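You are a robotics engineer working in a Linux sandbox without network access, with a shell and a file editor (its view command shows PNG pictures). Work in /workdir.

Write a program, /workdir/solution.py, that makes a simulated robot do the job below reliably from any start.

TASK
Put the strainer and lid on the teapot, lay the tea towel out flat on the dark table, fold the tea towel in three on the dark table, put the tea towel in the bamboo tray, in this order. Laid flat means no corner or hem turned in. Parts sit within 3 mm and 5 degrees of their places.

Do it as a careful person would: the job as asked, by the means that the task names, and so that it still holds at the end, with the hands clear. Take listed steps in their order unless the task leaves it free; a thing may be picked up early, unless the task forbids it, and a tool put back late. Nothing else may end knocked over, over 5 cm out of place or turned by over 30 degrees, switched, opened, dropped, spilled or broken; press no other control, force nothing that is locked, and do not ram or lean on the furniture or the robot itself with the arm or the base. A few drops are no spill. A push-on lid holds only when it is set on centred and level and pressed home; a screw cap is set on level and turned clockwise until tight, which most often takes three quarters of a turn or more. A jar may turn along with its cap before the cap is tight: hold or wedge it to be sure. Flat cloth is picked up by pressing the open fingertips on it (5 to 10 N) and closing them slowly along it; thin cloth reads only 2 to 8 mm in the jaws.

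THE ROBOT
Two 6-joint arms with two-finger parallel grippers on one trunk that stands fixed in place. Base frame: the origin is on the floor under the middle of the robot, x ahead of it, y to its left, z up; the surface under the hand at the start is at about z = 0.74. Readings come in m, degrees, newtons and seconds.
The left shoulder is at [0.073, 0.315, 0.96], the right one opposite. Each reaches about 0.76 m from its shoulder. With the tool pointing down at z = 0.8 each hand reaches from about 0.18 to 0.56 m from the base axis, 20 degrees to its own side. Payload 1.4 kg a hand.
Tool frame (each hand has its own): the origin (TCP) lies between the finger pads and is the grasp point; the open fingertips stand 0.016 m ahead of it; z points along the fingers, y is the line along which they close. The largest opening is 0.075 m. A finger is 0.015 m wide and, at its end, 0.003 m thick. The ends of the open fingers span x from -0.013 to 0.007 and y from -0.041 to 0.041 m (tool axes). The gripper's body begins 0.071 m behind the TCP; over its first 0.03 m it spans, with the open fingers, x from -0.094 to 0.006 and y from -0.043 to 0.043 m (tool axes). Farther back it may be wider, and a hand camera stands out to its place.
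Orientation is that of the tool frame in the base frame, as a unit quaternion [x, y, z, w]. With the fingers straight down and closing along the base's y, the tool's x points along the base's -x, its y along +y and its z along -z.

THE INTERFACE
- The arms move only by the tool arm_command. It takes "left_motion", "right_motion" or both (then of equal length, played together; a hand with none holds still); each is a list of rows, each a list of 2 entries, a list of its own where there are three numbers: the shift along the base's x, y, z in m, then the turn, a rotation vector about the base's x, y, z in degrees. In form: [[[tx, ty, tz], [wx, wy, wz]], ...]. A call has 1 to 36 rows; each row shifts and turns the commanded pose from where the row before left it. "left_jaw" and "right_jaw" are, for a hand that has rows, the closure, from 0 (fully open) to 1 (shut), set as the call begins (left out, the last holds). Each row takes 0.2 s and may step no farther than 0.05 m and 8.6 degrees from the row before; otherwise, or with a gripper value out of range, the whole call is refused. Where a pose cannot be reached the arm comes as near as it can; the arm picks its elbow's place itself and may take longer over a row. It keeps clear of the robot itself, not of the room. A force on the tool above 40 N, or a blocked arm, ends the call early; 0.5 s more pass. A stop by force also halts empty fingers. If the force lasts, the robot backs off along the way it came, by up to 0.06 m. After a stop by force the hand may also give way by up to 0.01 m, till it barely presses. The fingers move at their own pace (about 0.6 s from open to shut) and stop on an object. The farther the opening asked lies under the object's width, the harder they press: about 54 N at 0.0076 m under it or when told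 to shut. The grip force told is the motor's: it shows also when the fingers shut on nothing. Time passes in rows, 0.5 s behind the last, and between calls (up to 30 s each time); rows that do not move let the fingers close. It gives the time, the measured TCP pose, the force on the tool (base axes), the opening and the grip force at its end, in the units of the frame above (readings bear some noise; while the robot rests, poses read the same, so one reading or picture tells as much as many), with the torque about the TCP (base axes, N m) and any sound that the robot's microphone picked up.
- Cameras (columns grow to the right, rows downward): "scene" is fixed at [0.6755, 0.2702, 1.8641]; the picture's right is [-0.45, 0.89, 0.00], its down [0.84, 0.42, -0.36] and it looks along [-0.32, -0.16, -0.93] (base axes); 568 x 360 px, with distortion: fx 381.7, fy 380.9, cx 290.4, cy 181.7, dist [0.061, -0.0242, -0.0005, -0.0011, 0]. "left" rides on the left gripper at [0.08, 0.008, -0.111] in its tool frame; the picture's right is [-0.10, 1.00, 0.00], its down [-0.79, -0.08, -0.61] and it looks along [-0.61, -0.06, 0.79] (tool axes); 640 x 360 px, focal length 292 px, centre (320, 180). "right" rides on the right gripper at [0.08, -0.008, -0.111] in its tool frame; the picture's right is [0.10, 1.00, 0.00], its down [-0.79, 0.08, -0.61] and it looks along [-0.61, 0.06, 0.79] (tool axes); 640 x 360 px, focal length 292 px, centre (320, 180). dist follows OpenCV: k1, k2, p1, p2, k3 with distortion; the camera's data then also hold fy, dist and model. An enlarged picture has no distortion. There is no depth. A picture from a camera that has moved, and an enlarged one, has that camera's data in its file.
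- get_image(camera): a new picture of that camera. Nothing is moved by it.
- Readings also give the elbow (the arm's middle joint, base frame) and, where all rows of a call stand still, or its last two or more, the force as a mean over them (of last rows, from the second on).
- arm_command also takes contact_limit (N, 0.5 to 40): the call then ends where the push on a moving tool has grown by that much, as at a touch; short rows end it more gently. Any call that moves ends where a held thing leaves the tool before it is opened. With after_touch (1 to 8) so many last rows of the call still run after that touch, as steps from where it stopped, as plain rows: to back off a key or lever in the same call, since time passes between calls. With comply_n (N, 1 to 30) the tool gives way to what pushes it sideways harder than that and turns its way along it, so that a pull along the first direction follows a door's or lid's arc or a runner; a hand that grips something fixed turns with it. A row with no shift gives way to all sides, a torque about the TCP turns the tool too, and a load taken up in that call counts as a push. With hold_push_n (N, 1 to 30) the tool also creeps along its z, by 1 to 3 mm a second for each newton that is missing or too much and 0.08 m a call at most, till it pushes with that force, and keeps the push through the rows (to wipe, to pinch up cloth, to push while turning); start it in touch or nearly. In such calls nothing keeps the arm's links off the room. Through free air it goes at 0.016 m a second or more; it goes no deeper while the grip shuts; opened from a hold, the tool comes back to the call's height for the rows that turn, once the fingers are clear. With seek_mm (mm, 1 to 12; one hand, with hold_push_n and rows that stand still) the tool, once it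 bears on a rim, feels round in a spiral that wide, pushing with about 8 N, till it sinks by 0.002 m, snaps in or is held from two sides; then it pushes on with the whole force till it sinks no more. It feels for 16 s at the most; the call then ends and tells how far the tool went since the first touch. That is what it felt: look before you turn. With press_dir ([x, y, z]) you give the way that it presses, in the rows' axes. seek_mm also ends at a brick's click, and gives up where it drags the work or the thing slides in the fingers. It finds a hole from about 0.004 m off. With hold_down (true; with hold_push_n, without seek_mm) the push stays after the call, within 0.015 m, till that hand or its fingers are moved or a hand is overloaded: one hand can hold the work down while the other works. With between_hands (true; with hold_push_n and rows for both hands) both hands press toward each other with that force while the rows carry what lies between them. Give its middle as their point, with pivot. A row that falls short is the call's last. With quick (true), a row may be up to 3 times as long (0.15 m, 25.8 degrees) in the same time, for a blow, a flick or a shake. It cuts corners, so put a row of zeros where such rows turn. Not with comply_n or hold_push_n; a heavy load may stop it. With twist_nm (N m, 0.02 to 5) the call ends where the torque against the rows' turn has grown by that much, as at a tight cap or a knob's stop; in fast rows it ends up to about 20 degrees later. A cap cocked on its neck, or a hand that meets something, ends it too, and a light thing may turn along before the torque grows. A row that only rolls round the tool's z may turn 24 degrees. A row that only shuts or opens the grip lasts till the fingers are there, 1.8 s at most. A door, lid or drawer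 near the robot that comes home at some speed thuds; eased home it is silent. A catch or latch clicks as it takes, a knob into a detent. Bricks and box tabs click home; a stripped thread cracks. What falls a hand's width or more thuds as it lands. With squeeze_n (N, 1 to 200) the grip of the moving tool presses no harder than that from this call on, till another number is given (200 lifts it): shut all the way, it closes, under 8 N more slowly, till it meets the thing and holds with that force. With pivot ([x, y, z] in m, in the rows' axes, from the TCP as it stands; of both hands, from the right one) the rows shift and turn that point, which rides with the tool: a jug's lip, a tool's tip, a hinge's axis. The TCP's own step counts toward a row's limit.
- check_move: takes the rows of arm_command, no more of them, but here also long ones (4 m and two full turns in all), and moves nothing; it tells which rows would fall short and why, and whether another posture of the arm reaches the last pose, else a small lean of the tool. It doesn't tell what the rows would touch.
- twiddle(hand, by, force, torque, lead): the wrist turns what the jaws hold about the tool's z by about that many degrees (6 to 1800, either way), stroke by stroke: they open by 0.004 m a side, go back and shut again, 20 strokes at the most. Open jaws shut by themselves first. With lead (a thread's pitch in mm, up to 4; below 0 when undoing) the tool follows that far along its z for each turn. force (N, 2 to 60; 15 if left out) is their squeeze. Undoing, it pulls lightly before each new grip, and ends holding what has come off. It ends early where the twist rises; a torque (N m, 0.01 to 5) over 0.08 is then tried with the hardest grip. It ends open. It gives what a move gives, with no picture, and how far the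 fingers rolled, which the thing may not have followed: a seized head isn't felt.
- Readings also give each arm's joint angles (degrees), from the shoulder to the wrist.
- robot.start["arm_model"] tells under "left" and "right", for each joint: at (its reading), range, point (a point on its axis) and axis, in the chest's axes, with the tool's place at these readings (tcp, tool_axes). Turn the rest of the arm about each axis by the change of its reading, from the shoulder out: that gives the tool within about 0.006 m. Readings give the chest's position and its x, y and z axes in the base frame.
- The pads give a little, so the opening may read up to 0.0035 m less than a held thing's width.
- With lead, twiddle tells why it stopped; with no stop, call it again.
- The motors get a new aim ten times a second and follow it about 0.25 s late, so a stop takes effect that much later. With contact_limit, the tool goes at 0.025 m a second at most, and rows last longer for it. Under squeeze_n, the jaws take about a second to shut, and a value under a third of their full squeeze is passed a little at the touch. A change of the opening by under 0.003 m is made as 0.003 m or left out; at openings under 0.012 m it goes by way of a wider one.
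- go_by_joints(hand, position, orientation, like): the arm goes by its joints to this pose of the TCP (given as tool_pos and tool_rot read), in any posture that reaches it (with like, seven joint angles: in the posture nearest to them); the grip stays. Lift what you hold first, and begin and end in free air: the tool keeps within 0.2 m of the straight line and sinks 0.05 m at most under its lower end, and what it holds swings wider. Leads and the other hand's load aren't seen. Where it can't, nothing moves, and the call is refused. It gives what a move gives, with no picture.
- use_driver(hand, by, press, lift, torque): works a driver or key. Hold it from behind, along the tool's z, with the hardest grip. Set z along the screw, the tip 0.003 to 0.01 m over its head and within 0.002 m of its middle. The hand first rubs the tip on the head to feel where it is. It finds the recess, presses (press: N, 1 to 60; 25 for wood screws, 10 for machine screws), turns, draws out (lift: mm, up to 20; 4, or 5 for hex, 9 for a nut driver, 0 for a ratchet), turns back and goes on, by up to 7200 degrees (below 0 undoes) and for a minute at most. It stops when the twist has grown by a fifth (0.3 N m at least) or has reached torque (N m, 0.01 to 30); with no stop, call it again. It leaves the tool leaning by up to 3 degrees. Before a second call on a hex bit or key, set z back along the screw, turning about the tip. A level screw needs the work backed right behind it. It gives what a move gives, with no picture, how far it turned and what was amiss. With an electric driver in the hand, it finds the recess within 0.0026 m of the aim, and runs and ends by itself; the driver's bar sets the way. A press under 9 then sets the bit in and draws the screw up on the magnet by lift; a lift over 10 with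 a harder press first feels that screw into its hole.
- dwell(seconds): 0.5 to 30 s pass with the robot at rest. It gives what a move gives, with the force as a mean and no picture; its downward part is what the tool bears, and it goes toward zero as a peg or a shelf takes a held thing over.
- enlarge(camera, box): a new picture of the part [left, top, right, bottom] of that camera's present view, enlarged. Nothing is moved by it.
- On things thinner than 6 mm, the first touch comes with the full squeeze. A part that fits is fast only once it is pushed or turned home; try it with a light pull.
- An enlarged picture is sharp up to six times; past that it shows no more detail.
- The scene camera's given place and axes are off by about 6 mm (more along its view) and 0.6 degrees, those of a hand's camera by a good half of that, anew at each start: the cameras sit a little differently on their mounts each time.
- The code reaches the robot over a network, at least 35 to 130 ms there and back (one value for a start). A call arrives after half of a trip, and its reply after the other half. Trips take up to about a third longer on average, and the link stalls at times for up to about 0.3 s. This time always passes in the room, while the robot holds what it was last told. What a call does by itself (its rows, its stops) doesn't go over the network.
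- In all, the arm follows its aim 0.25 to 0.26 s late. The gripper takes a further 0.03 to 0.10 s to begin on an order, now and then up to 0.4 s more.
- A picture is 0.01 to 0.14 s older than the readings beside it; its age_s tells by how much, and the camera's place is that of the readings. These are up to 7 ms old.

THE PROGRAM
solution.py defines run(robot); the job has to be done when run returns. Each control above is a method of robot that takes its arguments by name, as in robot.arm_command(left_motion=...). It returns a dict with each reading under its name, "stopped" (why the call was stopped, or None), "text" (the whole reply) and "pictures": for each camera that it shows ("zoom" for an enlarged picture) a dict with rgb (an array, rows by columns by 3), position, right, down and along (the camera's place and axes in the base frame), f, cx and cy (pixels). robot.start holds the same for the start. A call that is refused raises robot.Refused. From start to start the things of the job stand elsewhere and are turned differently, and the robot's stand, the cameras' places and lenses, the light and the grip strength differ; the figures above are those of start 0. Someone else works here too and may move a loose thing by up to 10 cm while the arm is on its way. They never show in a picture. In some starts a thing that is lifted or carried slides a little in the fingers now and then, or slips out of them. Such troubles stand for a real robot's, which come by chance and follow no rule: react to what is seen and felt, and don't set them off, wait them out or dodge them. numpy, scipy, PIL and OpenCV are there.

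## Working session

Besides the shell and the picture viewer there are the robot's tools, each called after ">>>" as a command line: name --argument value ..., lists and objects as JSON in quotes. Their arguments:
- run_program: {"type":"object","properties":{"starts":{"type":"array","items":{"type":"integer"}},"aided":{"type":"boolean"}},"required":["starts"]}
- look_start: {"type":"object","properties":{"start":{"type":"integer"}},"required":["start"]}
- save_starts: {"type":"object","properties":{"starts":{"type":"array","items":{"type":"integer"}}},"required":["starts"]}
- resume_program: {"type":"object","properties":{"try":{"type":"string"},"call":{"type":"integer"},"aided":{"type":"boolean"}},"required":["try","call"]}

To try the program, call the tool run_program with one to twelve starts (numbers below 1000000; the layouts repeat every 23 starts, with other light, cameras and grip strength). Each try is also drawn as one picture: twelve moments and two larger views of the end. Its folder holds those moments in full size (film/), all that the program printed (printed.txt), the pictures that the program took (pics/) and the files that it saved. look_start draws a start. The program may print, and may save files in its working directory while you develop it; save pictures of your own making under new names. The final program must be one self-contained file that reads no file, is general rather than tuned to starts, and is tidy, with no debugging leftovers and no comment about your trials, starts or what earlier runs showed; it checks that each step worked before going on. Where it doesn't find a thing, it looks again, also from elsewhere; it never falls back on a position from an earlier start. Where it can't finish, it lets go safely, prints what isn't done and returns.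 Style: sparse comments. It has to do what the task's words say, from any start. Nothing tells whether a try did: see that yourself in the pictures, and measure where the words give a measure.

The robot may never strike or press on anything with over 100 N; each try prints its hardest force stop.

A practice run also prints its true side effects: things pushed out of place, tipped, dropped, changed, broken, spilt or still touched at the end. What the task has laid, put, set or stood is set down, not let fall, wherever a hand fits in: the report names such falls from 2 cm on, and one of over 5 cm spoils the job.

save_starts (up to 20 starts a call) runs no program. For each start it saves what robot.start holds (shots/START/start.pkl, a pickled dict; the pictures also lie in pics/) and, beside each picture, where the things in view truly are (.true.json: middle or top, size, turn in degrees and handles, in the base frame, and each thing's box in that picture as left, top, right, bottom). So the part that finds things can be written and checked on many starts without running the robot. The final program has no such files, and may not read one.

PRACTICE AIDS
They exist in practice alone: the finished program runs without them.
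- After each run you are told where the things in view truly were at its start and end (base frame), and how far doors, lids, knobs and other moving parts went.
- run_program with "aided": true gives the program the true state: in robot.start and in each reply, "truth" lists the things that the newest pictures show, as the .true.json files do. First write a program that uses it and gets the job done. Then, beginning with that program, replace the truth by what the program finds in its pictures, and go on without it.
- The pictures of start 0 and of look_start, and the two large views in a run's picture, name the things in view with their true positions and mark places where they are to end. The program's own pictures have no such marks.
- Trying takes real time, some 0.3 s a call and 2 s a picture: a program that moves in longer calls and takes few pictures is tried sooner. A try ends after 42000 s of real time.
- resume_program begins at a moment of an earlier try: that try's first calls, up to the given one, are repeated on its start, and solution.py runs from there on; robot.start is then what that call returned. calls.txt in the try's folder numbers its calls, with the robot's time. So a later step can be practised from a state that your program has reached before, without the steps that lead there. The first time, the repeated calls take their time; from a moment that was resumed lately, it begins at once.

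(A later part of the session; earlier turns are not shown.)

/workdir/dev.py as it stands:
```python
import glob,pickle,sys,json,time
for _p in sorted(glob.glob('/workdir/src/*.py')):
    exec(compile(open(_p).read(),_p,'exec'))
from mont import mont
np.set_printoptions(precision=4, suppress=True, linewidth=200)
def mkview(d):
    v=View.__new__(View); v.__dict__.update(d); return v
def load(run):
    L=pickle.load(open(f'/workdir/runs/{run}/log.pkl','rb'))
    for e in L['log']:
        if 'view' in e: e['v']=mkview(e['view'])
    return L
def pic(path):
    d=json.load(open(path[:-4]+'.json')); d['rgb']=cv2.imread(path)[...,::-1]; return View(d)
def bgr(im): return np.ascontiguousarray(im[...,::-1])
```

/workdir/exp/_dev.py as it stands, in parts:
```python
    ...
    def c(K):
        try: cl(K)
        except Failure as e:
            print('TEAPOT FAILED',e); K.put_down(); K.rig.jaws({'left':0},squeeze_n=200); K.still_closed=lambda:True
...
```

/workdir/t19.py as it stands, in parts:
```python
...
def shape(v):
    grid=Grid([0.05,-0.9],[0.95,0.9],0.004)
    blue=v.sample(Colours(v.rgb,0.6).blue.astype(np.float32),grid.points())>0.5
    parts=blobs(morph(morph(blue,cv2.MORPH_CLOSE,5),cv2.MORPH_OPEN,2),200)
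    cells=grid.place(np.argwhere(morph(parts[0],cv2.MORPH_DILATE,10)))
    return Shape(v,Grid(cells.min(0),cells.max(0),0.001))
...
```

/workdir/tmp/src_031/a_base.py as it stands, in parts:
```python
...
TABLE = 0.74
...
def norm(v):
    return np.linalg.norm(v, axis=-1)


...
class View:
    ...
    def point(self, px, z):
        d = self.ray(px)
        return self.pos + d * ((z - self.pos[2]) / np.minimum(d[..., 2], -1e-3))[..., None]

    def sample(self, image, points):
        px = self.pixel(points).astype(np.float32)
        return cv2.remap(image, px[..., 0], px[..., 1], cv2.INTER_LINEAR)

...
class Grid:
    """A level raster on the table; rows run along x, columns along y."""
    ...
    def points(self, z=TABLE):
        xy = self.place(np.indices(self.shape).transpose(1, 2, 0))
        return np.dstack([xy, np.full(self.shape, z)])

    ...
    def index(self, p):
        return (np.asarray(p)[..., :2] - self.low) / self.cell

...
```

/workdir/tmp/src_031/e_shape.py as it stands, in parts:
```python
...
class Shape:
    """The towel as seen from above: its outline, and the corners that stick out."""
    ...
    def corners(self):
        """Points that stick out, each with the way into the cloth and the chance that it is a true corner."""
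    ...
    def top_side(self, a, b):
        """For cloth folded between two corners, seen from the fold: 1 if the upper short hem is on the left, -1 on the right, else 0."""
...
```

>>> run_program --starts '[322,323,325,326,328,330,334,335,337,339,342,343]' --aided true

```text
start 322: the program ran to its end; ended at 485 s after 303 calls; force stops 0; side effects: none; picture: runs/031_start322/film.png
truly, at the start (base frame, m): teapot middle [0.397, 0.52, 0.778], turned 62.0 degrees; tea strainer middle [0.283, 0.29, 0.77], turned -4.0 degrees; teapot lid middle [0.353, 0.19, 0.757], turned -62.0 degrees; tea towel middle [0.385, -0.03, 0.76], its own corners [[0.403, 0.072, 0.741], [0.347, 0.009, 0.741], [0.399, -0.177, 0.741], [0.389, -0.053, 0.796]], 18% lying open; dark table top [0.485, 0.05, 0.74], turned -90.0 degrees; towel tray top [0.41, -0.31, 0.746], turned -90.0 degrees; bamboo tray middle [0.41, -0.31, 0.751], turned -90.0 degrees
truly, at the end (base frame, m): teapot middle [0.397, 0.52, 0.778], turned 62.0 degrees; tea strainer middle [0.397, 0.521, 0.796], turned 36.0 degrees; tea towel middle [0.397, 0.01, 0.747], its own corners [[0.518, 0.151, 0.744], [0.527, -0.133, 0.741], [0.307, -0.132, 0.753], [0.3, 0.156, 0.741]], 51% lying open; dark table top [0.485, 0.05, 0.74], turned -90.0 degrees; towel tray top [0.41, -0.309, 0.746], turned -90.0 degrees; bamboo tray middle [0.41, -0.309, 0.751], turned -90.0 degrees

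start 323: the program ran to its end; ended at 487 s after 315 calls; force stops 0; side effects: none; picture: runs/031_start323/film.png
truly, at the start (base frame, m): teapot middle [0.631, 0.135, 0.778], turned -13.0 degrees; tea strainer middle [0.478, 0.173, 0.77], turned -76.0 degrees; teapot lid middle [0.316, 0.149, 0.757], turned -171.0 degrees; tea towel middle [0.547, -0.109, 0.762], its own corners [[0.523, 0.007, 0.741], [0.498, -0.094, 0.741], [0.626, -0.219, 0.741], [0.519, -0.168, 0.767]], 17% lying open; dark table top [0.535, -0.1, 0.74], turned -90.0 degrees; towel tray top [0.46, -0.46, 0.746], turned -90.0 degrees
truly, at the end (base frame, m): teapot middle [0.631, 0.135, 0.778], turned -13.0 degrees; teapot lid middle [0.632, 0.134, 0.836], turned -130.0 degrees; tea towel middle [0.436, -0.441, 0.752], its own corners [[0.297, -0.384, 0.764], [0.582, -0.4, 0.758], [0.572, -0.462, 0.758], [0.291, -0.506, 0.747]], 35% lying open; dark table top [0.535, -0.1, 0.74], turned -90.0 degrees; towel tray top [0.454, -0.46, 0.746], turned -89.0 degrees; bamboo tray middle [0.454, -0.46, 0.751], turned -89.0 degrees

start 325: the program ran to its end; ended at 440 s after 308 calls; force stops 0; side effects: none; picture: runs/031_start325/film.png
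truly, at the start (base frame, m): teapot middle [0.515, 0.146, 0.778], turned 26.0 degrees; tea strainer middle [0.33, 0.282, 0.77], turned -81.0 degrees; teapot lid middle [0.29, 0.1, 0.757], turned -6.0 degrees; tea towel middle [0.441, -0.167, 0.76], its own corners [[0.389, -0.057, 0.741], [0.378, -0.156, 0.741], [0.543, -0.269, 0.741], [0.427, -0.234, 0.755]], 18% lying open; dark table top [0.485, -0.1, 0.74], turned -90.0 degrees; towel tray top [0.41, -0.46, 0.746], turned -90.0 degrees; bamboo tray middle [0.41, -0.46, 0.751], turned -90.0 degrees
truly, at the end (base frame, m): teapot middle [0.515, 0.146, 0.778], turned 26.0 degrees; tea strainer middle [0.515, 0.146, 0.796], turned -96.0 degrees; teapot lid middle [0.516, 0.146, 0.836], turned 20.0 degrees; tea towel middle [0.414, -0.454, 0.751], its own corners [[0.566, -0.521, 0.75], [0.27, -0.515, 0.747], [0.277, -0.383, 0.766], [0.56, -0.413, 0.757]], 34% lying open; dark table top [0.485, -0.1, 0.74], turned -90.0 degrees; towel tray top [0.419, -0.458, 0.746], turned -90.0 degrees; bamboo tray middle [0.419, -0.458, 0.751], turned -90.0 degrees

start 326: the program ran to its end; ended at 502 s after 297 calls; force stops 0; side effects: none; picture: runs/031_start326/film.png
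truly, at the start (base frame, m): teapot middle [0.627, 0.152, 0.778], turned -147.0 degrees; tea strainer middle [0.264, 0.209, 0.77], turned -7.0 degrees; teapot lid middle [0.258, 0.448, 0.757], turned 89.0 degrees; tea towel middle [0.482, -0.056, 0.765], its own corners [[0.423, 0.041, 0.741], [0.407, -0.034, 0.741], [0.576, -0.152, 0.741], [0.44, -0.115, 0.756]], 18% lying open; dark table top [0.485, 0.0, 0.74], turned -90.0 degrees; towel tray top [0.41, -0.36, 0.746], turned -90.0 degrees; bamboo tray middle [0.41, -0.36, 0.751], turned -90.0 degrees
truly, at the end (base frame, m): teapot middle [0.627, 0.152, 0.778], turned -147.0 degrees; tea strainer middle [0.627, 0.152, 0.796], turned 78.0 degrees; teapot lid middle [0.627, 0.151, 0.836], turned 42.0 degrees; tea towel middle [0.383, 0.055, 0.744], its own corners [[0.477, -0.092, 0.741], [0.527, 0.184, 0.741], [0.287, 0.199, 0.748], [0.295, -0.086, 0.741]], 51% lying open; dark table top [0.485, 0.0, 0.74], turned -90.0 degrees; towel tray top [0.41, -0.36, 0.746], turned -90.0 degrees; bamboo tray middle [0.41, -0.36, 0.751], turned -90.0 degrees

start 328: the program ran to its end; ended at 340 s after 227 calls; force stops 0; side effects: none; picture: runs/031_start328/film.png
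truly, at the start (base frame, m): teapot middle [0.551, 0.25, 0.778], turned -115.0 degrees; tea strainer middle [0.41, 0.204, 0.77], turned -121.0 degrees; teapot lid middle [0.278, 0.028, 0.757], turned -2.0 degrees; tea towel middle [0.39, -0.185, 0.761], its own corners [[0.338, -0.085, 0.741], [0.353, -0.181, 0.741], [0.499, -0.245, 0.741], [0.372, -0.233, 0.783]], 18% lying open; dark table top [0.485, -0.1, 0.74], turned -90.0 degrees; towel tray top [0.41, -0.46, 0.746], turned -90.0 degrees; bamboo tray middle [0.41, -0.46, 0.751], turned -90.0 degrees
truly, at the end (base frame, m): teapot middle [0.551, 0.25, 0.778], turned -115.0 degrees; tea strainer middle [0.551, 0.25, 0.796], turned -107.0 degrees; teapot lid middle [0.551, 0.249, 0.836], turned 43.0 degrees; tea towel middle [0.409, -0.453, 0.75], its own corners [[0.558, -0.411, 0.758], [0.263, -0.402, 0.761], [0.269, -0.525, 0.75], [0.565, -0.505, 0.75]], 37% lying open; dark table top [0.485, -0.1, 0.74], turned -90.0 degrees; towel tray top [0.41, -0.46, 0.746], turned -90.0 degrees; bamboo tray middle [0.41, -0.46, 0.751], turned -90.0 degrees

start 330: the program ran to its end; ended at 482 s after 277 calls; force stops 0; side effects: none; picture: runs/031_start330/film.png
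truly, at the start (base frame, m): teapot middle [0.55, 0.223, 0.778], turned -118.0 degrees; tea strainer middle [0.384, 0.435, 0.77], turned -103.0 degrees; teapot lid middle [0.408, 0.158, 0.757], turned -26.0 degrees; tea towel middle [0.519, -0.048, 0.759], its own corners [[0.516, 0.071, 0.741], [0.477, -0.016, 0.741], [0.574, -0.187, 0.741], [0.536, -0.057, 0.785]], 19% lying open; dark table top [0.585, 0.0, 0.74], turned -90.0 degrees; towel tray top [0.51, -0.36, 0.746], turned -90.0 degrees
truly, at the end (base frame, m): teapot middle [0.55, 0.223, 0.778], turned -118.0 degrees; teapot lid middle [0.55, 0.223, 0.836], turned -15.0 degrees; tea towel middle [0.451, -0.317, 0.758], its own corners [[0.596, -0.284, 0.748], [0.437, -0.465, 0.763], [0.429, -0.202, 0.757], [0.337, -0.164, 0.741]], 42% lying open; dark table top [0.585, 0.0, 0.74], turned -90.0 degrees; towel tray top [0.508, -0.359, 0.746], turned -90.0 degrees; bamboo tray middle [0.508, -0.359, 0.751], turned -90.0 degrees

start 334: the program ran to its end; ended at 504 s after 281 calls; force stops 0; side effects: none; picture: runs/031_start334/film.png
truly, at the start (base frame, m): teapot middle [0.49, 0.407, 0.778], turned 12.0 degrees; tea strainer middle [0.342, 0.326, 0.77], turned -11.0 degrees; teapot lid middle [0.372, 0.233, 0.757], turned -165.0 degrees; tea towel middle [0.615, 0.039, 0.761], its own corners [[0.574, 0.143, 0.741], [0.556, 0.051, 0.741], [0.708, -0.053, 0.743], [0.584, -0.029, 0.764]], 19% lying open; dark table top [0.585, 0.05, 0.74], turned -90.0 degrees; towel tray top [0.51, -0.31, 0.746], turned -90.0 degrees; bamboo tray middle [0.51, -0.31, 0.751], turned -90.0 degrees
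truly, at the end (base frame, m): teapot middle [0.49, 0.407, 0.778], turned 12.0 degrees; tea strainer middle [0.49, 0.407, 0.796], turned 0.0 degrees; teapot lid middle [0.491, 0.407, 0.836], turned -165.0 degrees; tea towel middle [0.532, 0.008, 0.742], its own corners [[0.328, 0.16, 0.746], [0.323, -0.129, 0.741], [0.733, -0.143, 0.75], [0.737, 0.145, 0.746]], 98% lying open; dark table top [0.585, 0.05, 0.74], turned -90.0 degrees; towel tray top [0.507, -0.311, 0.746], turned -90.0 degrees; bamboo tray middle [0.507, -0.311, 0.751], turned -90.0 degrees

start 335: the program ran to its end; ended at 470 s after 280 calls; force stops 0; side effects: none; picture: runs/031_start335/film.png
truly, at the start (base frame, m): teapot middle [0.596, 0.303, 0.778], turned 60.0 degrees; tea strainer middle [0.336, 0.488, 0.77], turned -88.0 degrees; teapot lid middle [0.402, 0.309, 0.757], turned -52.0 degrees; tea towel middle [0.55, -0.004, 0.762], its own corners [[0.488, 0.102, 0.741], [0.487, 0.009, 0.741], [0.645, -0.101, 0.741], [0.515, -0.05, 0.754]], 19% lying open; dark table top [0.535, 0.05, 0.74], turned -90.0 degrees; towel tray top [0.46, -0.31, 0.746], turned -90.0 degrees; bamboo tray middle [0.46, -0.31, 0.751], turned -90.0 degrees
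truly, at the end (base frame, m): teapot middle [0.596, 0.303, 0.778], turned 60.0 degrees; tea strainer middle [0.597, 0.303, 0.796], turned -124.0 degrees; teapot lid middle [0.597, 0.303, 0.836], turned -52.0 degrees; tea towel middle [0.46, -0.295, 0.75], its own corners [[0.605, -0.361, 0.751], [0.316, -0.364, 0.751], [0.335, -0.231, 0.769], [0.613, -0.253, 0.759]], 36% lying open; dark table top [0.535, 0.05, 0.74], turned -90.0 degrees; towel tray top [0.46, -0.31, 0.746], turned -90.0 degrees; bamboo tray middle [0.46, -0.31, 0.751], turned -90.0 degrees

start 337: the program ran to its end; ended at 498 s after 266 calls; force stops 0; side effects: none; picture: runs/031_start337/film.png
truly, at the start (base frame, m): teapot middle [0.602, 0.08, 0.778], turned -109.0 degrees; tea strainer middle [0.311, 0.132, 0.77], turned 75.0 degrees; teapot lid middle [0.32, 0.002, 0.757], turned -153.0 degrees; tea towel middle [0.434, -0.233, 0.76], its own corners [[0.439, -0.114, 0.741], [0.392, -0.198, 0.741], [0.461, -0.378, 0.741], [0.444, -0.258, 0.781]], 18% lying open; dark table top [0.535, -0.15, 0.74], turned -90.0 degrees; towel tray top [0.46, -0.51, 0.746], turned -90.0 degrees; bamboo tray middle [0.46, -0.51, 0.751], turned -90.0 degrees
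truly, at the end (base frame, m): teapot middle [0.602, 0.08, 0.778], turned -109.0 degrees; tea strainer middle [0.602, 0.08, 0.796], turned 81.0 degrees; teapot lid middle [0.602, 0.08, 0.836], turned -123.0 degrees; tea towel middle [0.555, -0.202, 0.741], its own corners [[0.36, -0.365, 0.745], [0.338, -0.07, 0.741], [0.75, -0.037, 0.745], [0.775, -0.33, 0.746]], 100% lying open; dark table top [0.535, -0.15, 0.74], turned -90.0 degrees; towel tray top [0.46, -0.51, 0.746], turned -90.0 degrees; bamboo tray middle [0.46, -0.51, 0.751], turned -90.0 degrees

start 339: the program ran to its end; ended at 480 s after 273 calls; force stops 0; side effects: none; picture: runs/031_start339/film.png
truly, at the start (base frame, m): teapot middle [0.545, 0.22, 0.778], turned -47.0 degrees; tea strainer middle [0.376, 0.296, 0.77], turned 120.0 degrees; teapot lid middle [0.362, 0.073, 0.757], turned -111.0 degrees; tea towel middle [0.465, -0.115, 0.76], its own corners [[0.465, -0.004, 0.741], [0.42, -0.078, 0.741], [0.516, -0.252, 0.741], [0.501, -0.137, 0.785]], 18% lying open; dark table top [0.585, -0.1, 0.74], turned -90.0 degrees; towel tray top [0.51, -0.46, 0.746], turned -90.0 degrees
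truly, at the end (base frame, m): teapot middle [0.545, 0.22, 0.778], turned -47.0 degrees; tea strainer middle [0.546, 0.22, 0.796], turned 102.0 degrees; teapot lid middle [0.546, 0.22, 0.836], turned -81.0 degrees; tea towel middle [0.502, -0.191, 0.747], its own corners [[0.315, -0.048, 0.752], [0.542, -0.025, 0.741], [0.666, -0.34, 0.746], [0.435, -0.41, 0.747]], 80% lying open; dark table top [0.585, -0.1, 0.74], turned -90.0 degrees; towel tray top [0.513, -0.452, 0.746], turned -92.0 degrees; bamboo tray middle [0.513, -0.452, 0.751], turned -92.0 degrees

start 342: the program ran to its end; ended at 476 s after 280 calls; force stops 0; side effects: none; picture: runs/031_start342/film.png
truly, at the start (base frame, m): teapot middle [0.388, 0.026, 0.778], turned 160.0 degrees; tea strainer middle [0.521, 0.212, 0.77], turned -148.0 degrees; teapot lid middle [0.302, 0.284, 0.757], turned -72.0 degrees; tea towel middle [0.383, -0.236, 0.763], its own corners [[0.35, -0.123, 0.741], [0.316, -0.198, 0.741], [0.47, -0.331, 0.741], [0.35, -0.278, 0.768]], 18% lying open; dark table top [0.485, -0.15, 0.74], turned -90.0 degrees; towel tray top [0.41, -0.51, 0.746], turned -90.0 degrees; bamboo tray middle [0.41, -0.51, 0.751], turned -90.0 degrees
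truly, at the end (base frame, m): teapot middle [0.388, 0.026, 0.778], turned 160.0 degrees; tea strainer middle [0.387, 0.026, 0.796], turned -170.0 degrees; teapot lid middle [0.386, 0.026, 0.836], turned -131.0 degrees; tea towel middle [0.331, -0.361, 0.753], its own corners [[0.325, -0.617, 0.748], [0.336, -0.369, 0.784], [0.365, -0.121, 0.745], [0.358, -0.295, 0.768]], 36% lying open; dark table top [0.485, -0.15, 0.74], turned -90.0 degrees; towel tray top [0.406, -0.512, 0.746], turned -90.0 degrees; bamboo tray middle [0.406, -0.512, 0.751], turned -90.0 degrees

start 343: the program ran to its end; ended at 484 s after 273 calls; force stops 0; side effects: none; picture: runs/031_start343/film.png
truly, at the start (base frame, m): teapot middle [0.468, 0.095, 0.778], turned -16.0 degrees; tea strainer middle [0.414, 0.454, 0.77], turned 95.0 degrees; teapot lid middle [0.401, 0.255, 0.757], turned 0.0 degrees; tea towel middle [0.509, -0.153, 0.761], its own corners [[0.428, -0.064, 0.741], [0.457, -0.166, 0.741], [0.625, -0.223, 0.741], [0.499, -0.21, 0.789]], 21% lying open; dark table top [0.585, -0.1, 0.74], turned -90.0 degrees; towel tray top [0.51, -0.46, 0.746], turned -90.0 degrees
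truly, at the end (base frame, m): teapot middle [0.468, 0.095, 0.778], turned -16.0 degrees; tea strainer middle [0.469, 0.094, 0.796], turned 46.0 degrees; teapot lid middle [0.469, 0.094, 0.836], turned -20.0 degrees; tea towel middle [0.549, -0.129, 0.742], its own corners [[0.332, 0.004, 0.741], [0.365, -0.28, 0.752], [0.767, -0.261, 0.748], [0.747, 0.021, 0.741]], 98% lying open; dark table top [0.585, -0.1, 0.74], turned -90.0 degrees; towel tray top [0.508, -0.46, 0.746], turned -90.0 degrees; bamboo tray middle [0.508, -0.46, 0.751], turned -90.0 degrees
```

```bash
cd /workdir
sed -i "s/did=''.join(w\[0\] if w!='lay_flat' else 'F' for w in e.get('did','').split()).replace('lt','t')/did=''.join({'lay_flat':'A','lay_end':'S','lay_peaks':'D','scoop':'','stow':'w'}.get(w,w[0]) for w in e.get('did','').split()).replace('lt','t').replace('lD','D')/" sheet.py; W=128 C=14 python3 sheet.py 031 322 323 325 326 328 330 334 335 337 339 342 343
```

```text
(no output)
```

View /workdir/tmp/m.png

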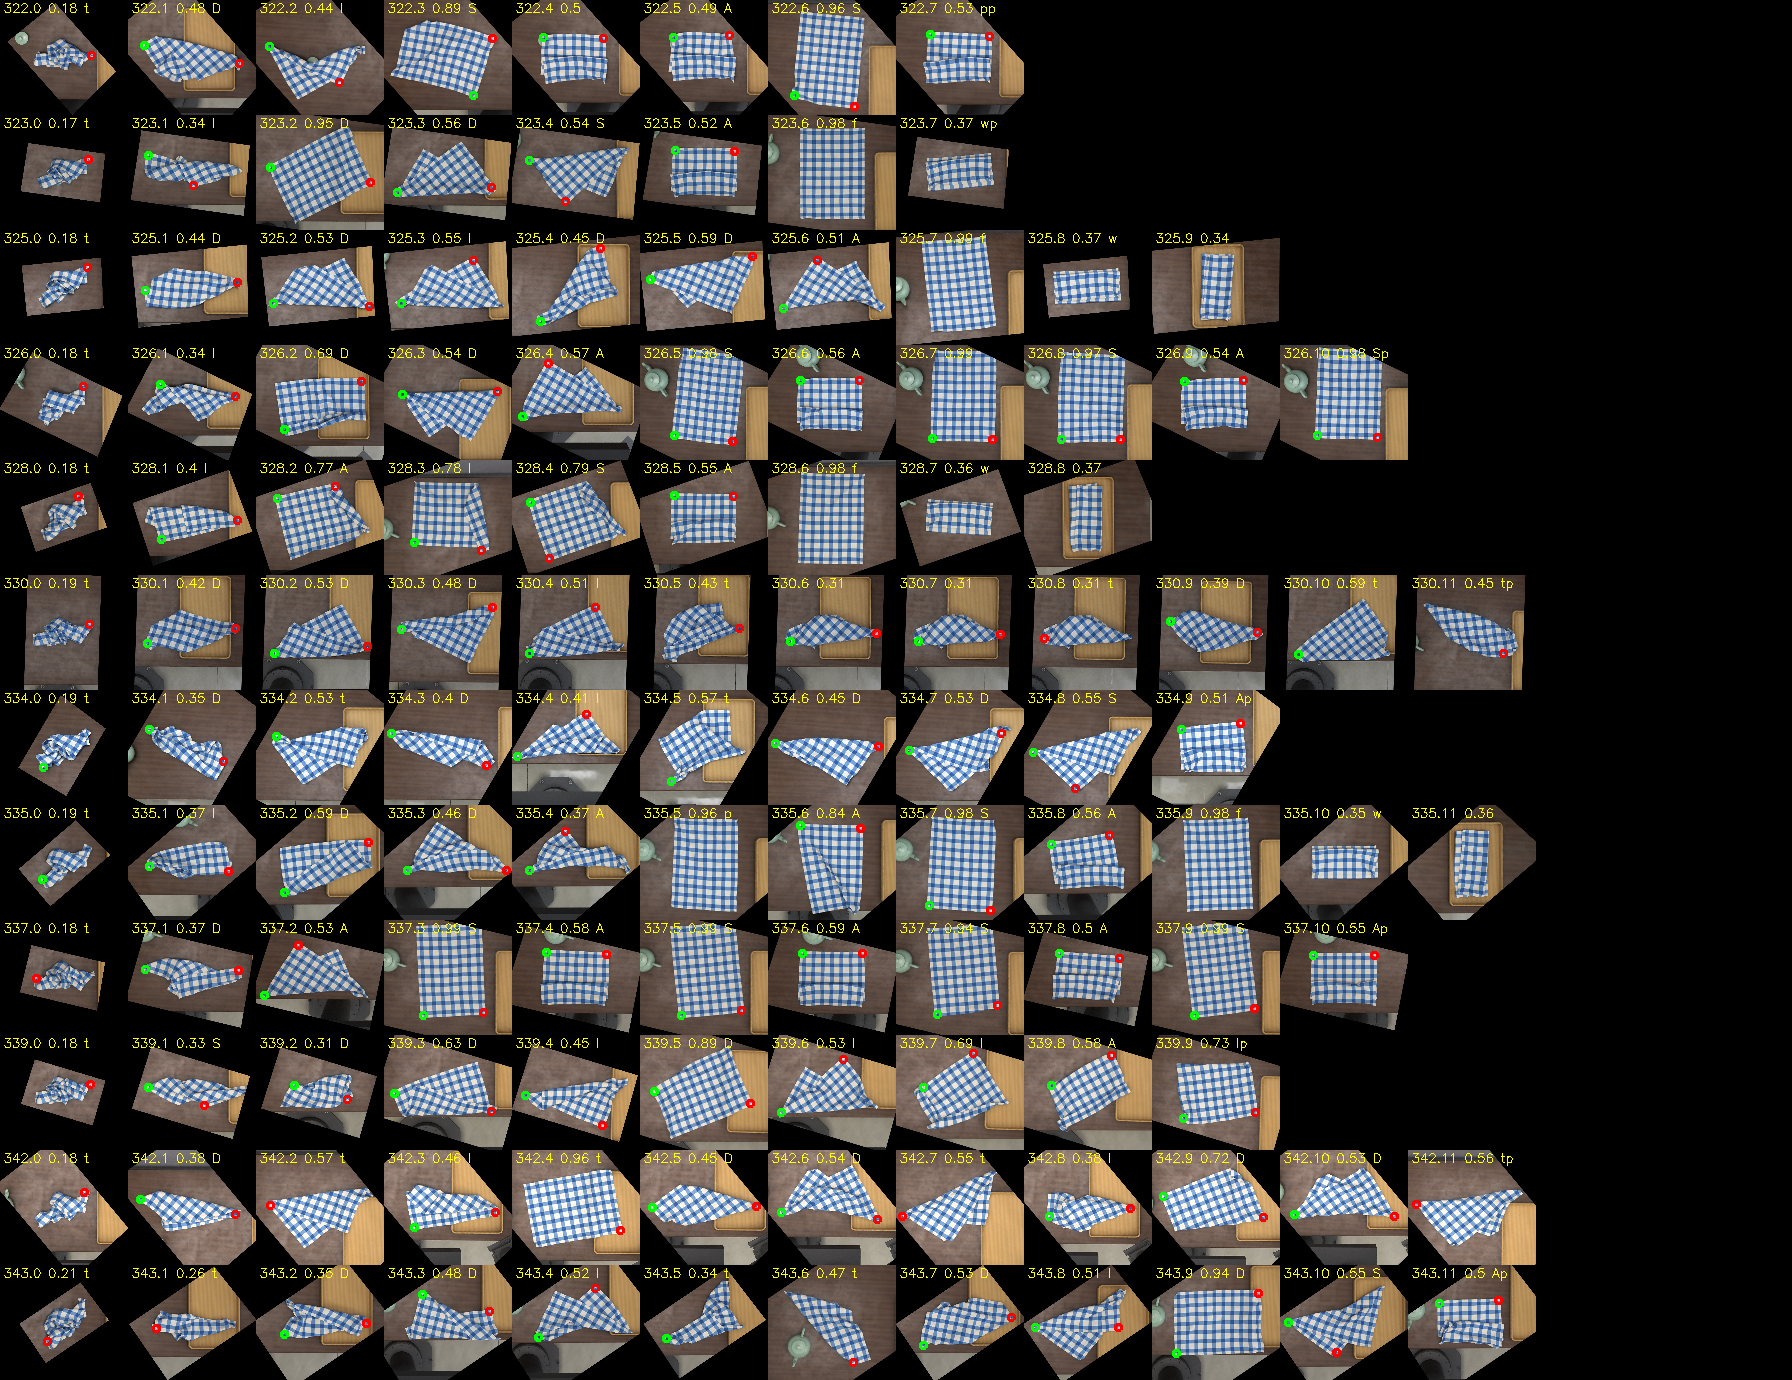

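```bash
cd /workdir; for s in 322 323 325 326 328 330 334 335 337 339 342 343; do echo -n "$s: "; grep LOOK runs/031_start$s/log.txt | tail -1 | cut -c1-50; done; ls -la --time-style=full-iso runs/031_start322/ | head; stat -c '%y %n' runs/031_start*/log.txt; for s in 326 337 322; do echo == $s; grep "^LOOK" runs/031_start$s/log.txt | cut -c1-120 | awk '/faults=[0-9\[]/'; done
```

```text
322: LOOK 7 t=455 real=5119 call=288 area=0.066 box=[0.
323: LOOK 7 t=462 real=5089 call=298 area=0.044 box=[0.
325: LOOK 9 t=439 real=5460 call=305 area=0.041 box=[0.
326: LOOK 10 t=471 real=6015 call=283 area=0.116 box=[0
328: LOOK 8 t=339 real=4296 call=224 area=0.043 box=[0.
330: LOOK 11 t=458 real=6013 call=266 area=0.055 box=[0
334: LOOK 9 t=464 real=5985 call=259 area=0.063 box=[0.
335: LOOK 11 t=468 real=6144 call=277 area=0.045 box=[0
337: LOOK 10 t=460 real=5747 call=248 area=0.068 box=[0
339: LOOK 9 t=449 real=5786 call=258 area=0.090 box=[0.
342: LOOK 11 t=452 real=5540 call=269 area=0.068 box=[0
343: LOOK 11 t=457 real=6068 call=259 area=0.060 box=[0
total 16176
drwxr-xr-x   4 agent agent     4096 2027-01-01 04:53:45.770216905 +0000 .
drwxr-xr-x 123 agent agent     4096 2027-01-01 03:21:25.185983213 +0000 ..
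-rw-r--r--   1 agent agent     6754 1970-01-01 00:00:00.000000000 +0000 calls.txt
drwxr-xr-x   2 agent agent     4096 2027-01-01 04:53:45.734216904 +0000 film
-rw-r--r--   1 agent agent  1493071 1970-01-01 00:00:00.000000000 +0000 film.png
-rw-r--r--   1 agent agent 14872938 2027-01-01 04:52:34.254213889 +0000 log.pkl
-rw-r--r--   1 agent agent    15151 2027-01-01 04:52:34.249831168 +0000 log.txt
-rw-r--r--   1 agent agent    28458 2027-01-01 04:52:34.246213889 +0000 moves.txt
drwxr-xr-x   2 agent agent    12288 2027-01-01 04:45:40.449693815 +0000 pics
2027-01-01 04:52:34.249831168 +0000 runs/031_start322/log.txt
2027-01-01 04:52:40.249754520 +0000 runs/031_start323/log.txt
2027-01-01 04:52:32.908787469 +0000 runs/031_start325/log.txt
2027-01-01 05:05:03.283396478 +0000 runs/031_start326/log.txt
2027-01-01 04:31:51.141589019 +0000 runs/031_start328/log.txt
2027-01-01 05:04:10.576854790 +0000 runs/031_start330/log.txt
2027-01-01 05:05:24.609524972 +0000 runs/031_start334/log.txt
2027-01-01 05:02:37.508592132 +0000 runs/031_start335/log.txt
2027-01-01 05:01:14.243949407 +0000 runs/031_start337/log.txt
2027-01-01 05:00:21.538699499 +0000 runs/031_start339/log.txt
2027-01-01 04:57:19.391773267 +0000 runs/031_start342/log.txt
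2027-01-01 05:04:11.653836750 +0000 runs/031_start343/log.txt
== 326
LOOK 5 t=273 real=3629 call=180 area=0.119 box=[0.417 0.297] faults=2 ready
LOOK 7 t=360 real=4912 call=222 area=0.118 box=[0.413 0.297] faults=2 ready
LOOK 8 t=393 real=5295 call=245 area=0.118 box=[0.414 0.301] faults=2 ready
LOOK 10 t=471 real=6015 call=283 area=0.116 box=[0.414 0.297] faults=1 ready
== 337
LOOK 3 t=178 real=1903 call=117 area=0.123 box=[0.422 0.302] faults=1 ready
LOOK 5 t=261 real=3096 call=155 area=0.123 box=[0.423 0.303] faults=1 ready
LOOK 7 t=339 real=4200 call=193 area=0.118 box=[0.407 0.304] faults=3 ready
LOOK 9 t=421 real=5309 call=231 area=0.122 box=[0.419 0.304] faults=1 ready
== 322
LOOK 6 t=417 real=4650 call=271 area=0.121 box=[0.419 0.302] faults=1 ready
```

```bash
cd /workdir; cat t62.py; cat t60.py | head -30; python3 t62.py 031 326.5 326.7 326.8 326.10 337.3 337.5 337.7 337.9 322.6 335.7
```

```text
# zoom on the four corners of chosen looks: python3 t62.py RUN start.look ...
from t60 import *
run=sys.argv[1]; rows=[]; W=int(os.environ.get('W',200))
for w in sys.argv[2:]:
    s,i=w.split('.'); e=[e for e in load(f'{run}_start{s}')['log'] if e['tag']=='look'][int(i)]; v=e['v']; t=e['truth']; ims=[]
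    for k,c in enumerate(t['own_corners']):
        c=np.array(c); mid=np.mean(t['own_corners'],0); p=c[:2]+.015*unit(mid[:2]-c[:2])
        G=Grid(p-.06,p+.06,.12/W); im=np.ascontiguousarray(bgr(v.sample(v.rgb,G.points(0.743)))[::-1,::-1]); im=cv2.resize(im,(W,W))
        cv2.putText(im,f"{w} c{k} z{(c[2]-.74)*1000:.0f}" if len(c)>2 else f"{w} c{k}",(3,14),0,0.5,(0,255,255),1); ims.append(im)
    rows.append(np.hstack(ims))
rows+=[rows[0]*0]*(len(rows)%2)
cv2.imwrite('tmp/m.png',np.vstack([np.hstack(rows[k:k+2]) for k in range(0,len(rows),2)]))
# table of lay_flats in a run, and montage: before | hung | low | after
from sheet import *
def lays(run):
    for d in sorted(glob.glob(f'runs/{run}_start*')):
        s=d.split('start')[1]; log=load(d[5:])['log']; idx=[k for k,e in enumerate(log) if e['tag']=='look']
        for i,k in enumerate(idx):
            if 'lay_flat' in log[k].get('did','') and i+1<len(idx): yield s,i,log[k],log[k+1:idx[i+1]],log[idx[i+1]]
def fit(im,W,H):
    f=min(W/im.shape[1],H/im.shape[0]); im=cv2.resize(im,None,fx=f,fy=f,interpolation=cv2.INTER_AREA); o=np.zeros((H,W,3),np.uint8); o[:im.shape[0],:im.shape[1]]=im[:H,:W]; return o
if __name__=='__main__':
    want=sys.argv[2:]; rows=[]; W=int(os.environ.get('W',300)); H=int(W*.9)
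    for s,i,e,mid,a in lays(sys.argv[1]):
        if not want: print(f'{s}.{i}',e.get('variant'),{h[0]:k for h,k in e['kinds'].items()},e['truth']['lies_open'],'->',a['truth']['lies_open'])
        if f'{s}.{i}' in want:
            ims=[fit(crop(e,W),W,H)]+[fit(bgr(m['v'].rgb),int(W*1.25),H) for m in mid if m['tag'] in os.environ.get('T','~hung ~low handlow').split()]+[fit(crop(dict(a,pick={}),W),W,H)]
            im=np.hstack(ims); cv2.putText(im,f"{s}.{i} {e.get('variant')} {a['truth']['lies_open']}",(3,14),0,0.5,(0,255,255),1); rows.append(im)
    if rows: cv2.imwrite('tmp/m.png',np.vstack(rows))
```

View /workdir/tmp/m.png

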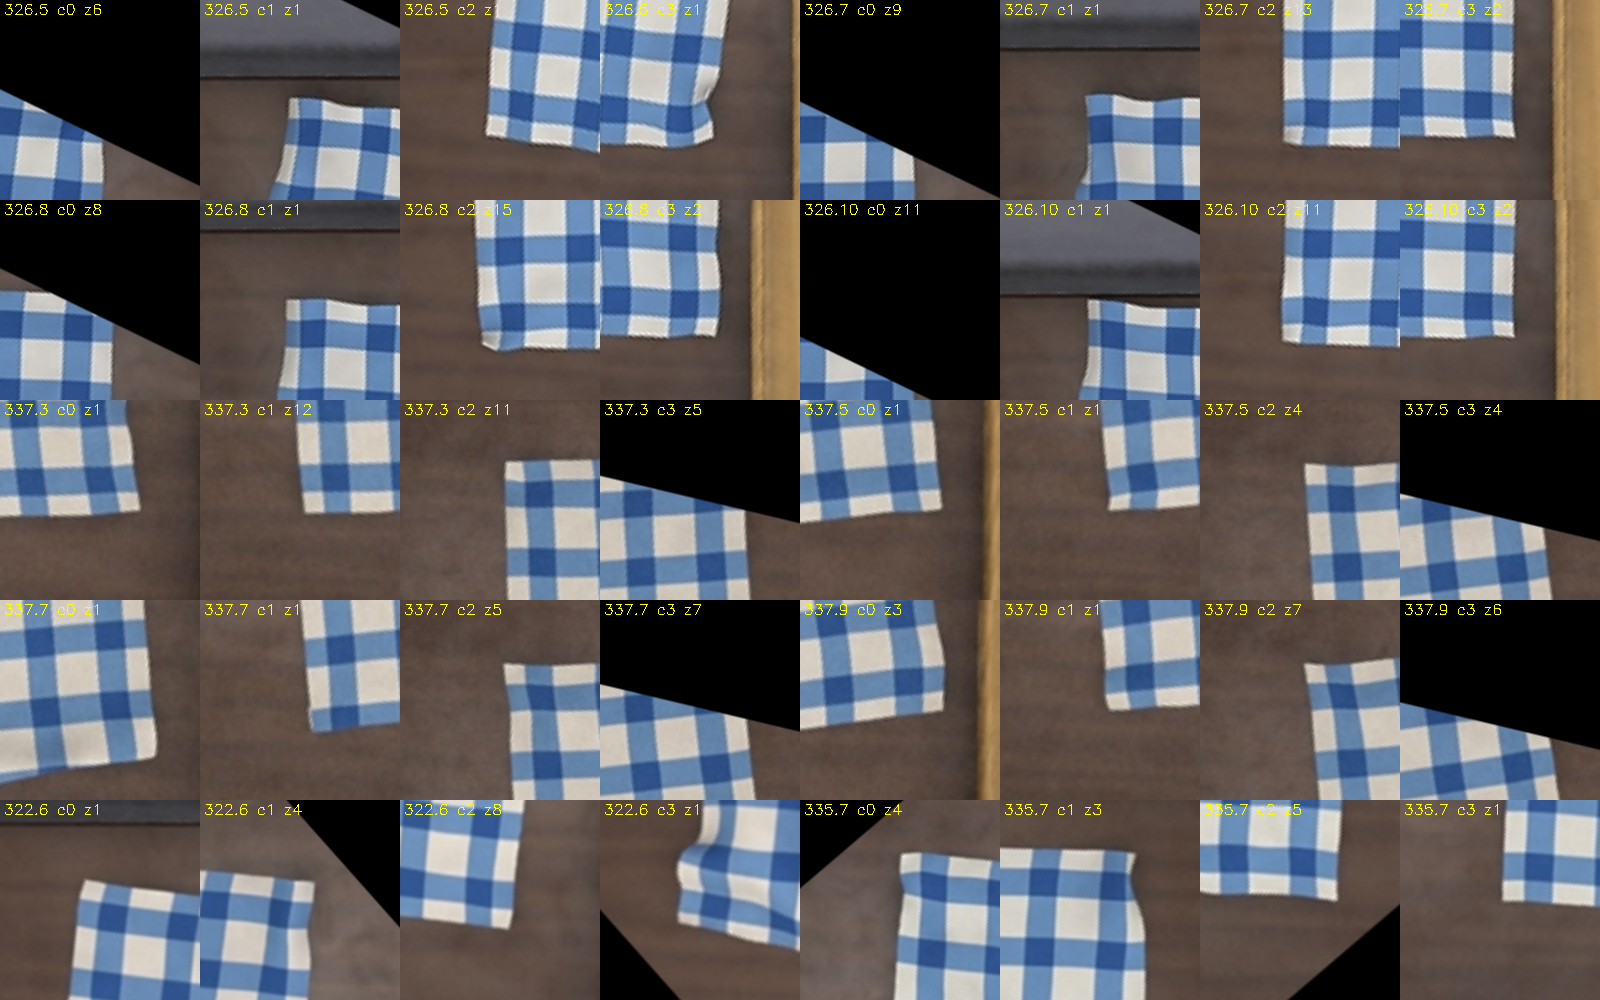

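```bash
cd /workdir; sed -n '1,/LOOK 0/p' runs/031_start322/log.txt | grep -v "find " | cut -c1-230 | head -70
```

```text
    SHUT l z=0.793 F=2 lean=0 open=75 w=57.0 
   take -> None t 26.6
   align -> (array([0.3951, 0.5196, 0.8874]), array([0.3948, 0.5195, 0.818 ])) t 31.8
   align -> (array([0.3955, 0.5205, 0.8304]), array([0.3954, 0.5197, 0.818 ])) t 36.0
   insert -> (array([0.3954, 0.5197, 0.818 ]),) t 36.0
   check -> (Fit(share=np.float64(0.8520011349226384), middle=array([0.3951, 0.5201, 0.8278]), axis=array([-0.0028, -0.0029,  1.    ])), np.float64(0.0013184845310408796)) t 38.9
   put_on -> (Fit(share=np.float64(0.8520011349226384), middle=array([0.3951, 0.5201, 0.8278]), axis=array([-0.0028, -0.0029,  1.    ])), np.float64(0.0013184845310408796)) t 38.9
   TEA put t 38.9 ('apot', [0.397, 0.52, 0.778], 0) ('iner', [0.397, 0.521, 0.796], 0) (' lid', [0.353, 0.19, 0.757], 0)
   take MISHAP t 45.3
   move_aside MISHAP t 45.3
   put_on MISHAP t 45.3
   put_down -> None t 45.3
   survey -> None t 48.0
     {'lid': array([0.3515, 0.1926, 0.775 ])} [0.3951 0.5188]
   TEA survey t 48.0 ('apot', [0.397, 0.52, 0.778], 0) ('iner', [0.397, 0.521, 0.796], 0) (' lid', [0.353, 0.19, 0.757], 0)
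      poses [(np.float64(0.65), array([0.352, 0.191, 0.758]), array([-0.35,  0.61, -0.71])), (np.float64(0.65), array([0.352, 0.191, 0.758]), array([-0.35,  0.61, -0.71]))]
   locate -> Fit(share=np.float64(0.645255537595033), middle=array([0.3517, 0.1914, 0.7579]), axis=array([-0.3455,  0.6089, -0.7141])) t 48.0
   swing -> (array([ 0.35, -0.62, -0.71]), array([0.29, 0.19, 0.75]), array([-0.32,  0.56, -0.77])) t 48.0
      poses [(np.float64(0.71), array([0.35 , 0.199, 0.747]), array([-0.38,  0.78, -0.49])), (np.float64(0.34), array([0.365, 0.189, 0.764]), array([-0.36,  0.41, -0.84]))]
   swing -> (array([ 0.31, -0.64, -0.71]), array([0.29, 0.19, 0.75]), array([-0.32,  0.56, -0.77])) t 54.1
      poses [(np.float64(0.52), array([0.348, 0.206, 0.748]), array([-0.35,  0.79, -0.51])), (np.float64(0.5), array([0.352, 0.197, 0.743]), array([-0.32,  0.72, -0.62]))]
   swing -> (array([ 0.28, -0.65, -0.71]), array([0.29, 0.19, 0.75]), array([-0.32,  0.56, -0.77])) t 56.5
    SHUT l z=0.749 F=1 lean=45 open=75 w=0.0 
   set_upright MISHAP t 65.9
   put_down -> None t 65.9
   survey -> None t 70.0
     {'lid': array([0.3647, 0.168 , 0.775 ])} [0.3951 0.5188]
   TEA survey t 70.0 ('apot', [0.397, 0.52, 0.778], 0) ('iner', [0.397, 0.521, 0.796], 0) (' lid', [0.365, 0.167, 0.757], 0)
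      poses [(np.float64(0.66), array([0.364, 0.168, 0.758]), array([-0.33,  0.59, -0.74])), (np.float64(0.66), array([0.364, 0.168, 0.758]), array([-0.33,  0.59, -0.74]))]
   locate -> Fit(share=np.float64(0.6598623009380166), middle=array([0.364 , 0.1683, 0.7577]), axis=array([-0.3292,  0.5924, -0.7353])) t 70.0
   swing -> (array([ 0.34, -0.62, -0.71]), array([0.3 , 0.17, 0.75]), array([-0.6 , -0.22, -0.77])) t 70.0
      poses [(np.float64(0.38), array([0.361, 0.182, 0.75 ]), array([-0.36,  0.76, -0.55])), (np.float64(0.34), array([0.356, 0.182, 0.752]), array([-0.4 ,  0.7 , -0.59]))]
   swing -> (array([ 0.3 , -0.64, -0.71]), array([0.3 , 0.17, 0.75]), array([-0.6 , -0.22, -0.77])) t 76.1
      poses [(np.float64(0.5), array([0.362, 0.176, 0.744]), array([-0.32,  0.76, -0.57])), (np.float64(0.49), array([0.364, 0.172, 0.744]), array([-0.29,  0.71, -0.64]))]
   swing -> (array([ 0.27, -0.65, -0.71]), array([0.3 , 0.17, 0.75]), array([-0.6 , -0.22, -0.77])) t 78.5
    SHUT l z=0.749 F=1 lean=45 open=75 w=57.0 
   set_down -> None t 93.4
   TEA down t 93.4 ('apot', [0.397, 0.52, 0.778], 0) ('iner', [0.397, 0.521, 0.796], 0) (' lid', [0.339, 0.166, 0.756], 133)
   set_upright -> None t 93.4
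   survey -> None t 97.6
     {'lid': array([0.3319, 0.1672, 0.775 ])} [0.3951 0.5188]
   TEA survey t 97.6 ('apot', [0.397, 0.52, 0.778], 0) ('iner', [0.397, 0.521, 0.796], 0) (' lid', [0.339, 0.166, 0.756], 133)
      poses [(np.float64(0.74), array([0.334, 0.164, 0.766]), array([ 0.57,  0.46, -0.69])), (np.float64(0.74), array([0.334, 0.164, 0.766]), array([ 0.57,  0.46, -0.69]))]
   locate -> Fit(share=np.float64(0.737080072704891), middle=array([0.334 , 0.1638, 0.7656]), axis=array([ 0.5658,  0.4574, -0.6861])) t 97.6
   swing -> (array([-0.55, -0.44, -0.71]), array([0.39, 0.16, 0.75]), array([ 0.6 , -0.22, -0.77])) t 97.6
      poses [(np.float64(0.19), array([0.346, 0.15 , 0.767]), array([ 0.52,  0.47, -0.72])), (np.float64(0.19), array([0.347, 0.149, 0.764]), array([ 0.45,  0.52, -0.72]))]
   set_upright MISHAP t 103.2
   put_down -> None t 103.2
   survey -> None t 108.8
     {'lid': array([0.3824, 0.1683, 0.775 ])} [0.3951 0.5188]
   TEA survey t 108.8 ('apot', [0.397, 0.52, 0.778], 0) ('iner', [0.397, 0.521, 0.796], 0) (' lid', [0.39, 0.167, 0.757], 134)
      poses [(np.float64(0.78), array([0.385, 0.165, 0.766]), array([ 0.57,  0.44, -0.7 ])), (np.float64(0.45), array([0.387, 0.165, 0.768]), array([ 0.5 ,  0.44, -0.74]))]
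   locate -> Fit(share=np.float64(0.7830389360701185), middle=array([0.3853, 0.165 , 0.7663]), axis=array([ 0.5659,  0.4413, -0.6965])) t 108.8
   swing -> (array([-0.39, -0.31, -0.87]), array([0.45, 0.16, 0.75]), array([ 0.72, -0.26, -0.64])) t 108.8
      poses [(np.float64(0.83), array([0.384, 0.167, 0.763]), array([ 0.58,  0.44, -0.69])), (np.float64(0.83), array([0.384, 0.167, 0.763]), array([ 0.58,  0.44, -0.69]))]
   swing -> (array([-0.46, -0.35, -0.82]), array([0.45, 0.16, 0.75]), array([ 0.72, -0.26, -0.64])) t 114.5
      poses [(np.float64(0.86), array([0.384, 0.168, 0.762]), array([ 0.57,  0.44, -0.69])), (np.float64(0.85), array([0.384, 0.168, 0.762]), array([ 0.57,  0.44, -0.69]))]
   swing -> (array([-0.46, -0.35, -0.82]), array([0.45, 0.16, 0.75]), array([ 0.72, -0.26, -0.64])) t 116.8
    SHUT l z=0.759 F=2 lean=35 open=75 w=57.0 
   set_down -> None t 130.4
   TEA down t 130.4 ('apot', [0.397, 0.52, 0.778], 0) ('iner', [0.397, 0.521, 0.796], 0) (' lid', [0.44, 0.164, 0.757], 0)
   set_upright -> None t 130.4
   survey -> None t 133.8
     {'lid': array([0.4393, 0.1649, 0.775 ])} [0.3951 0.5188]
   TEA survey t 133.8 ('apot', [0.397, 0.52, 0.778], 0) ('iner', [0.397, 0.521, 0.796], 0) (' lid', [0.44, 0.164, 0.757], 0)
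      poses [(np.float64(0.67), array([0.439, 0.165, 0.757]), array([-0.25,  0.6 , -0.76])), (np.float64(0.67), array([0.439, 0.165, 0.757]), array([-0.25,  0.6 , -0.76]))]
   locate -> Fit(share=np.float64(0.6667203542915664), middle=array([0.439 , 0.1652, 0.757 ]), axis=array([-0.2452,  0.599 , -0.7623])) t 133.8
   swing -> (array([ 0.27, -0.65, -0.71]), array([0.4 , 0.21, 0.75]), array([-0.41, -0.49, -0.77])) t 133.8
      poses [(np.float64(0.42), array([0.433, 0.174, 0.751]), array([-0.24,  0.79, -0.57])), (np.float64(0.33), array([0.435, 0.182, 0.752]), array([-0.32,  0.7 , -0.63]))]
   swing -> (array([ 0.21, -0.68, -0.71]), array([0.4 , 0.21, 0.75]), array([-0.41, -0.49, -0.77])) t 138.4
```

```bash
cd /workdir; cat > t77.py <<'E'
# larger views of chosen looks with corners found: python3 t77.py RUN start.look ...
from sheet import *
W=int(os.environ.get('W',380)); C=int(os.environ.get('C',5)); ims=[]; cache={}
for a in sys.argv[2:]:
    run=sys.argv[1]
    if ':' in a: run,a=a.split(':')
    s,i=a.split('.')
    if (run,s) not in cache: cache={(run,s):[e for e in load(f'{run}_start{s}')['log'] if e['tag']=='look']}
    e=cache[run,s][int(i)]; v=e['v']; c=v.point(np.array(v.rgb.shape[1::-1])/2,TABLE)[:2]; S=Shape(v,Grid(c-.33,c+.33,.001)); c=(S.hull.min(0)+S.hull.max(0))/2
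    G=Grid(c-[.19,.29],c+[.19,.29],.58/W); im=bgr(v.sample(v.rgb,G.points(0.743))).copy(); ix=lambda p:tuple(int(round(x)) for x in G.index(p)[::-1])
    K=S.corners()
    for k in K: cv2.circle(im,ix(k.tip),7,(0,255,0) if k.flat else (0,165,255),1)
    for p in e['truth']['own_corners']: cv2.drawMarker(im,ix(np.array(p)),(255,0,255),cv2.MARKER_CROSS,5)
    for h,k in e.get('pick',{}).items(): cv2.circle(im,ix(k[0]+k[1]*0.015),12,(0,0,255),2)
    im=np.ascontiguousarray(im[::-1,::-1]); P=max(itertools.combinations(K,2),key=lambda p:norm(p[0].tip-p[1].tip),default=None)
    cv2.putText(im,f"{a} a{S.area:.3f} c{c.round(2)} d{norm(P[0].tip-P[1].tip):.2f} top{S.top_side(*P)}" if P else a,(3,14),0,0.45,(0,255,255),1); ims.append(cv2.resize(im,(W,int(W*.655))))
cv2.imwrite('tmp/m.png',np.vstack([np.hstack((ims[i:i+C]+[0*ims[0]]*C)[:C]) for i in range(0,len(ims),C)]))
E
python3 t77.py 031 323.3 325.2 325.3 325.5 325.6 326.3 326.4 330.2 330.3 330.4 330.10 334.2 334.4 334.7 335.3 335.4 337.2 339.3 339.4 339.6 342.2 342.6 342.7 342.10 342.11 343.3 343.4 343.8 343.10 322.2
```

```text
(no output)
```

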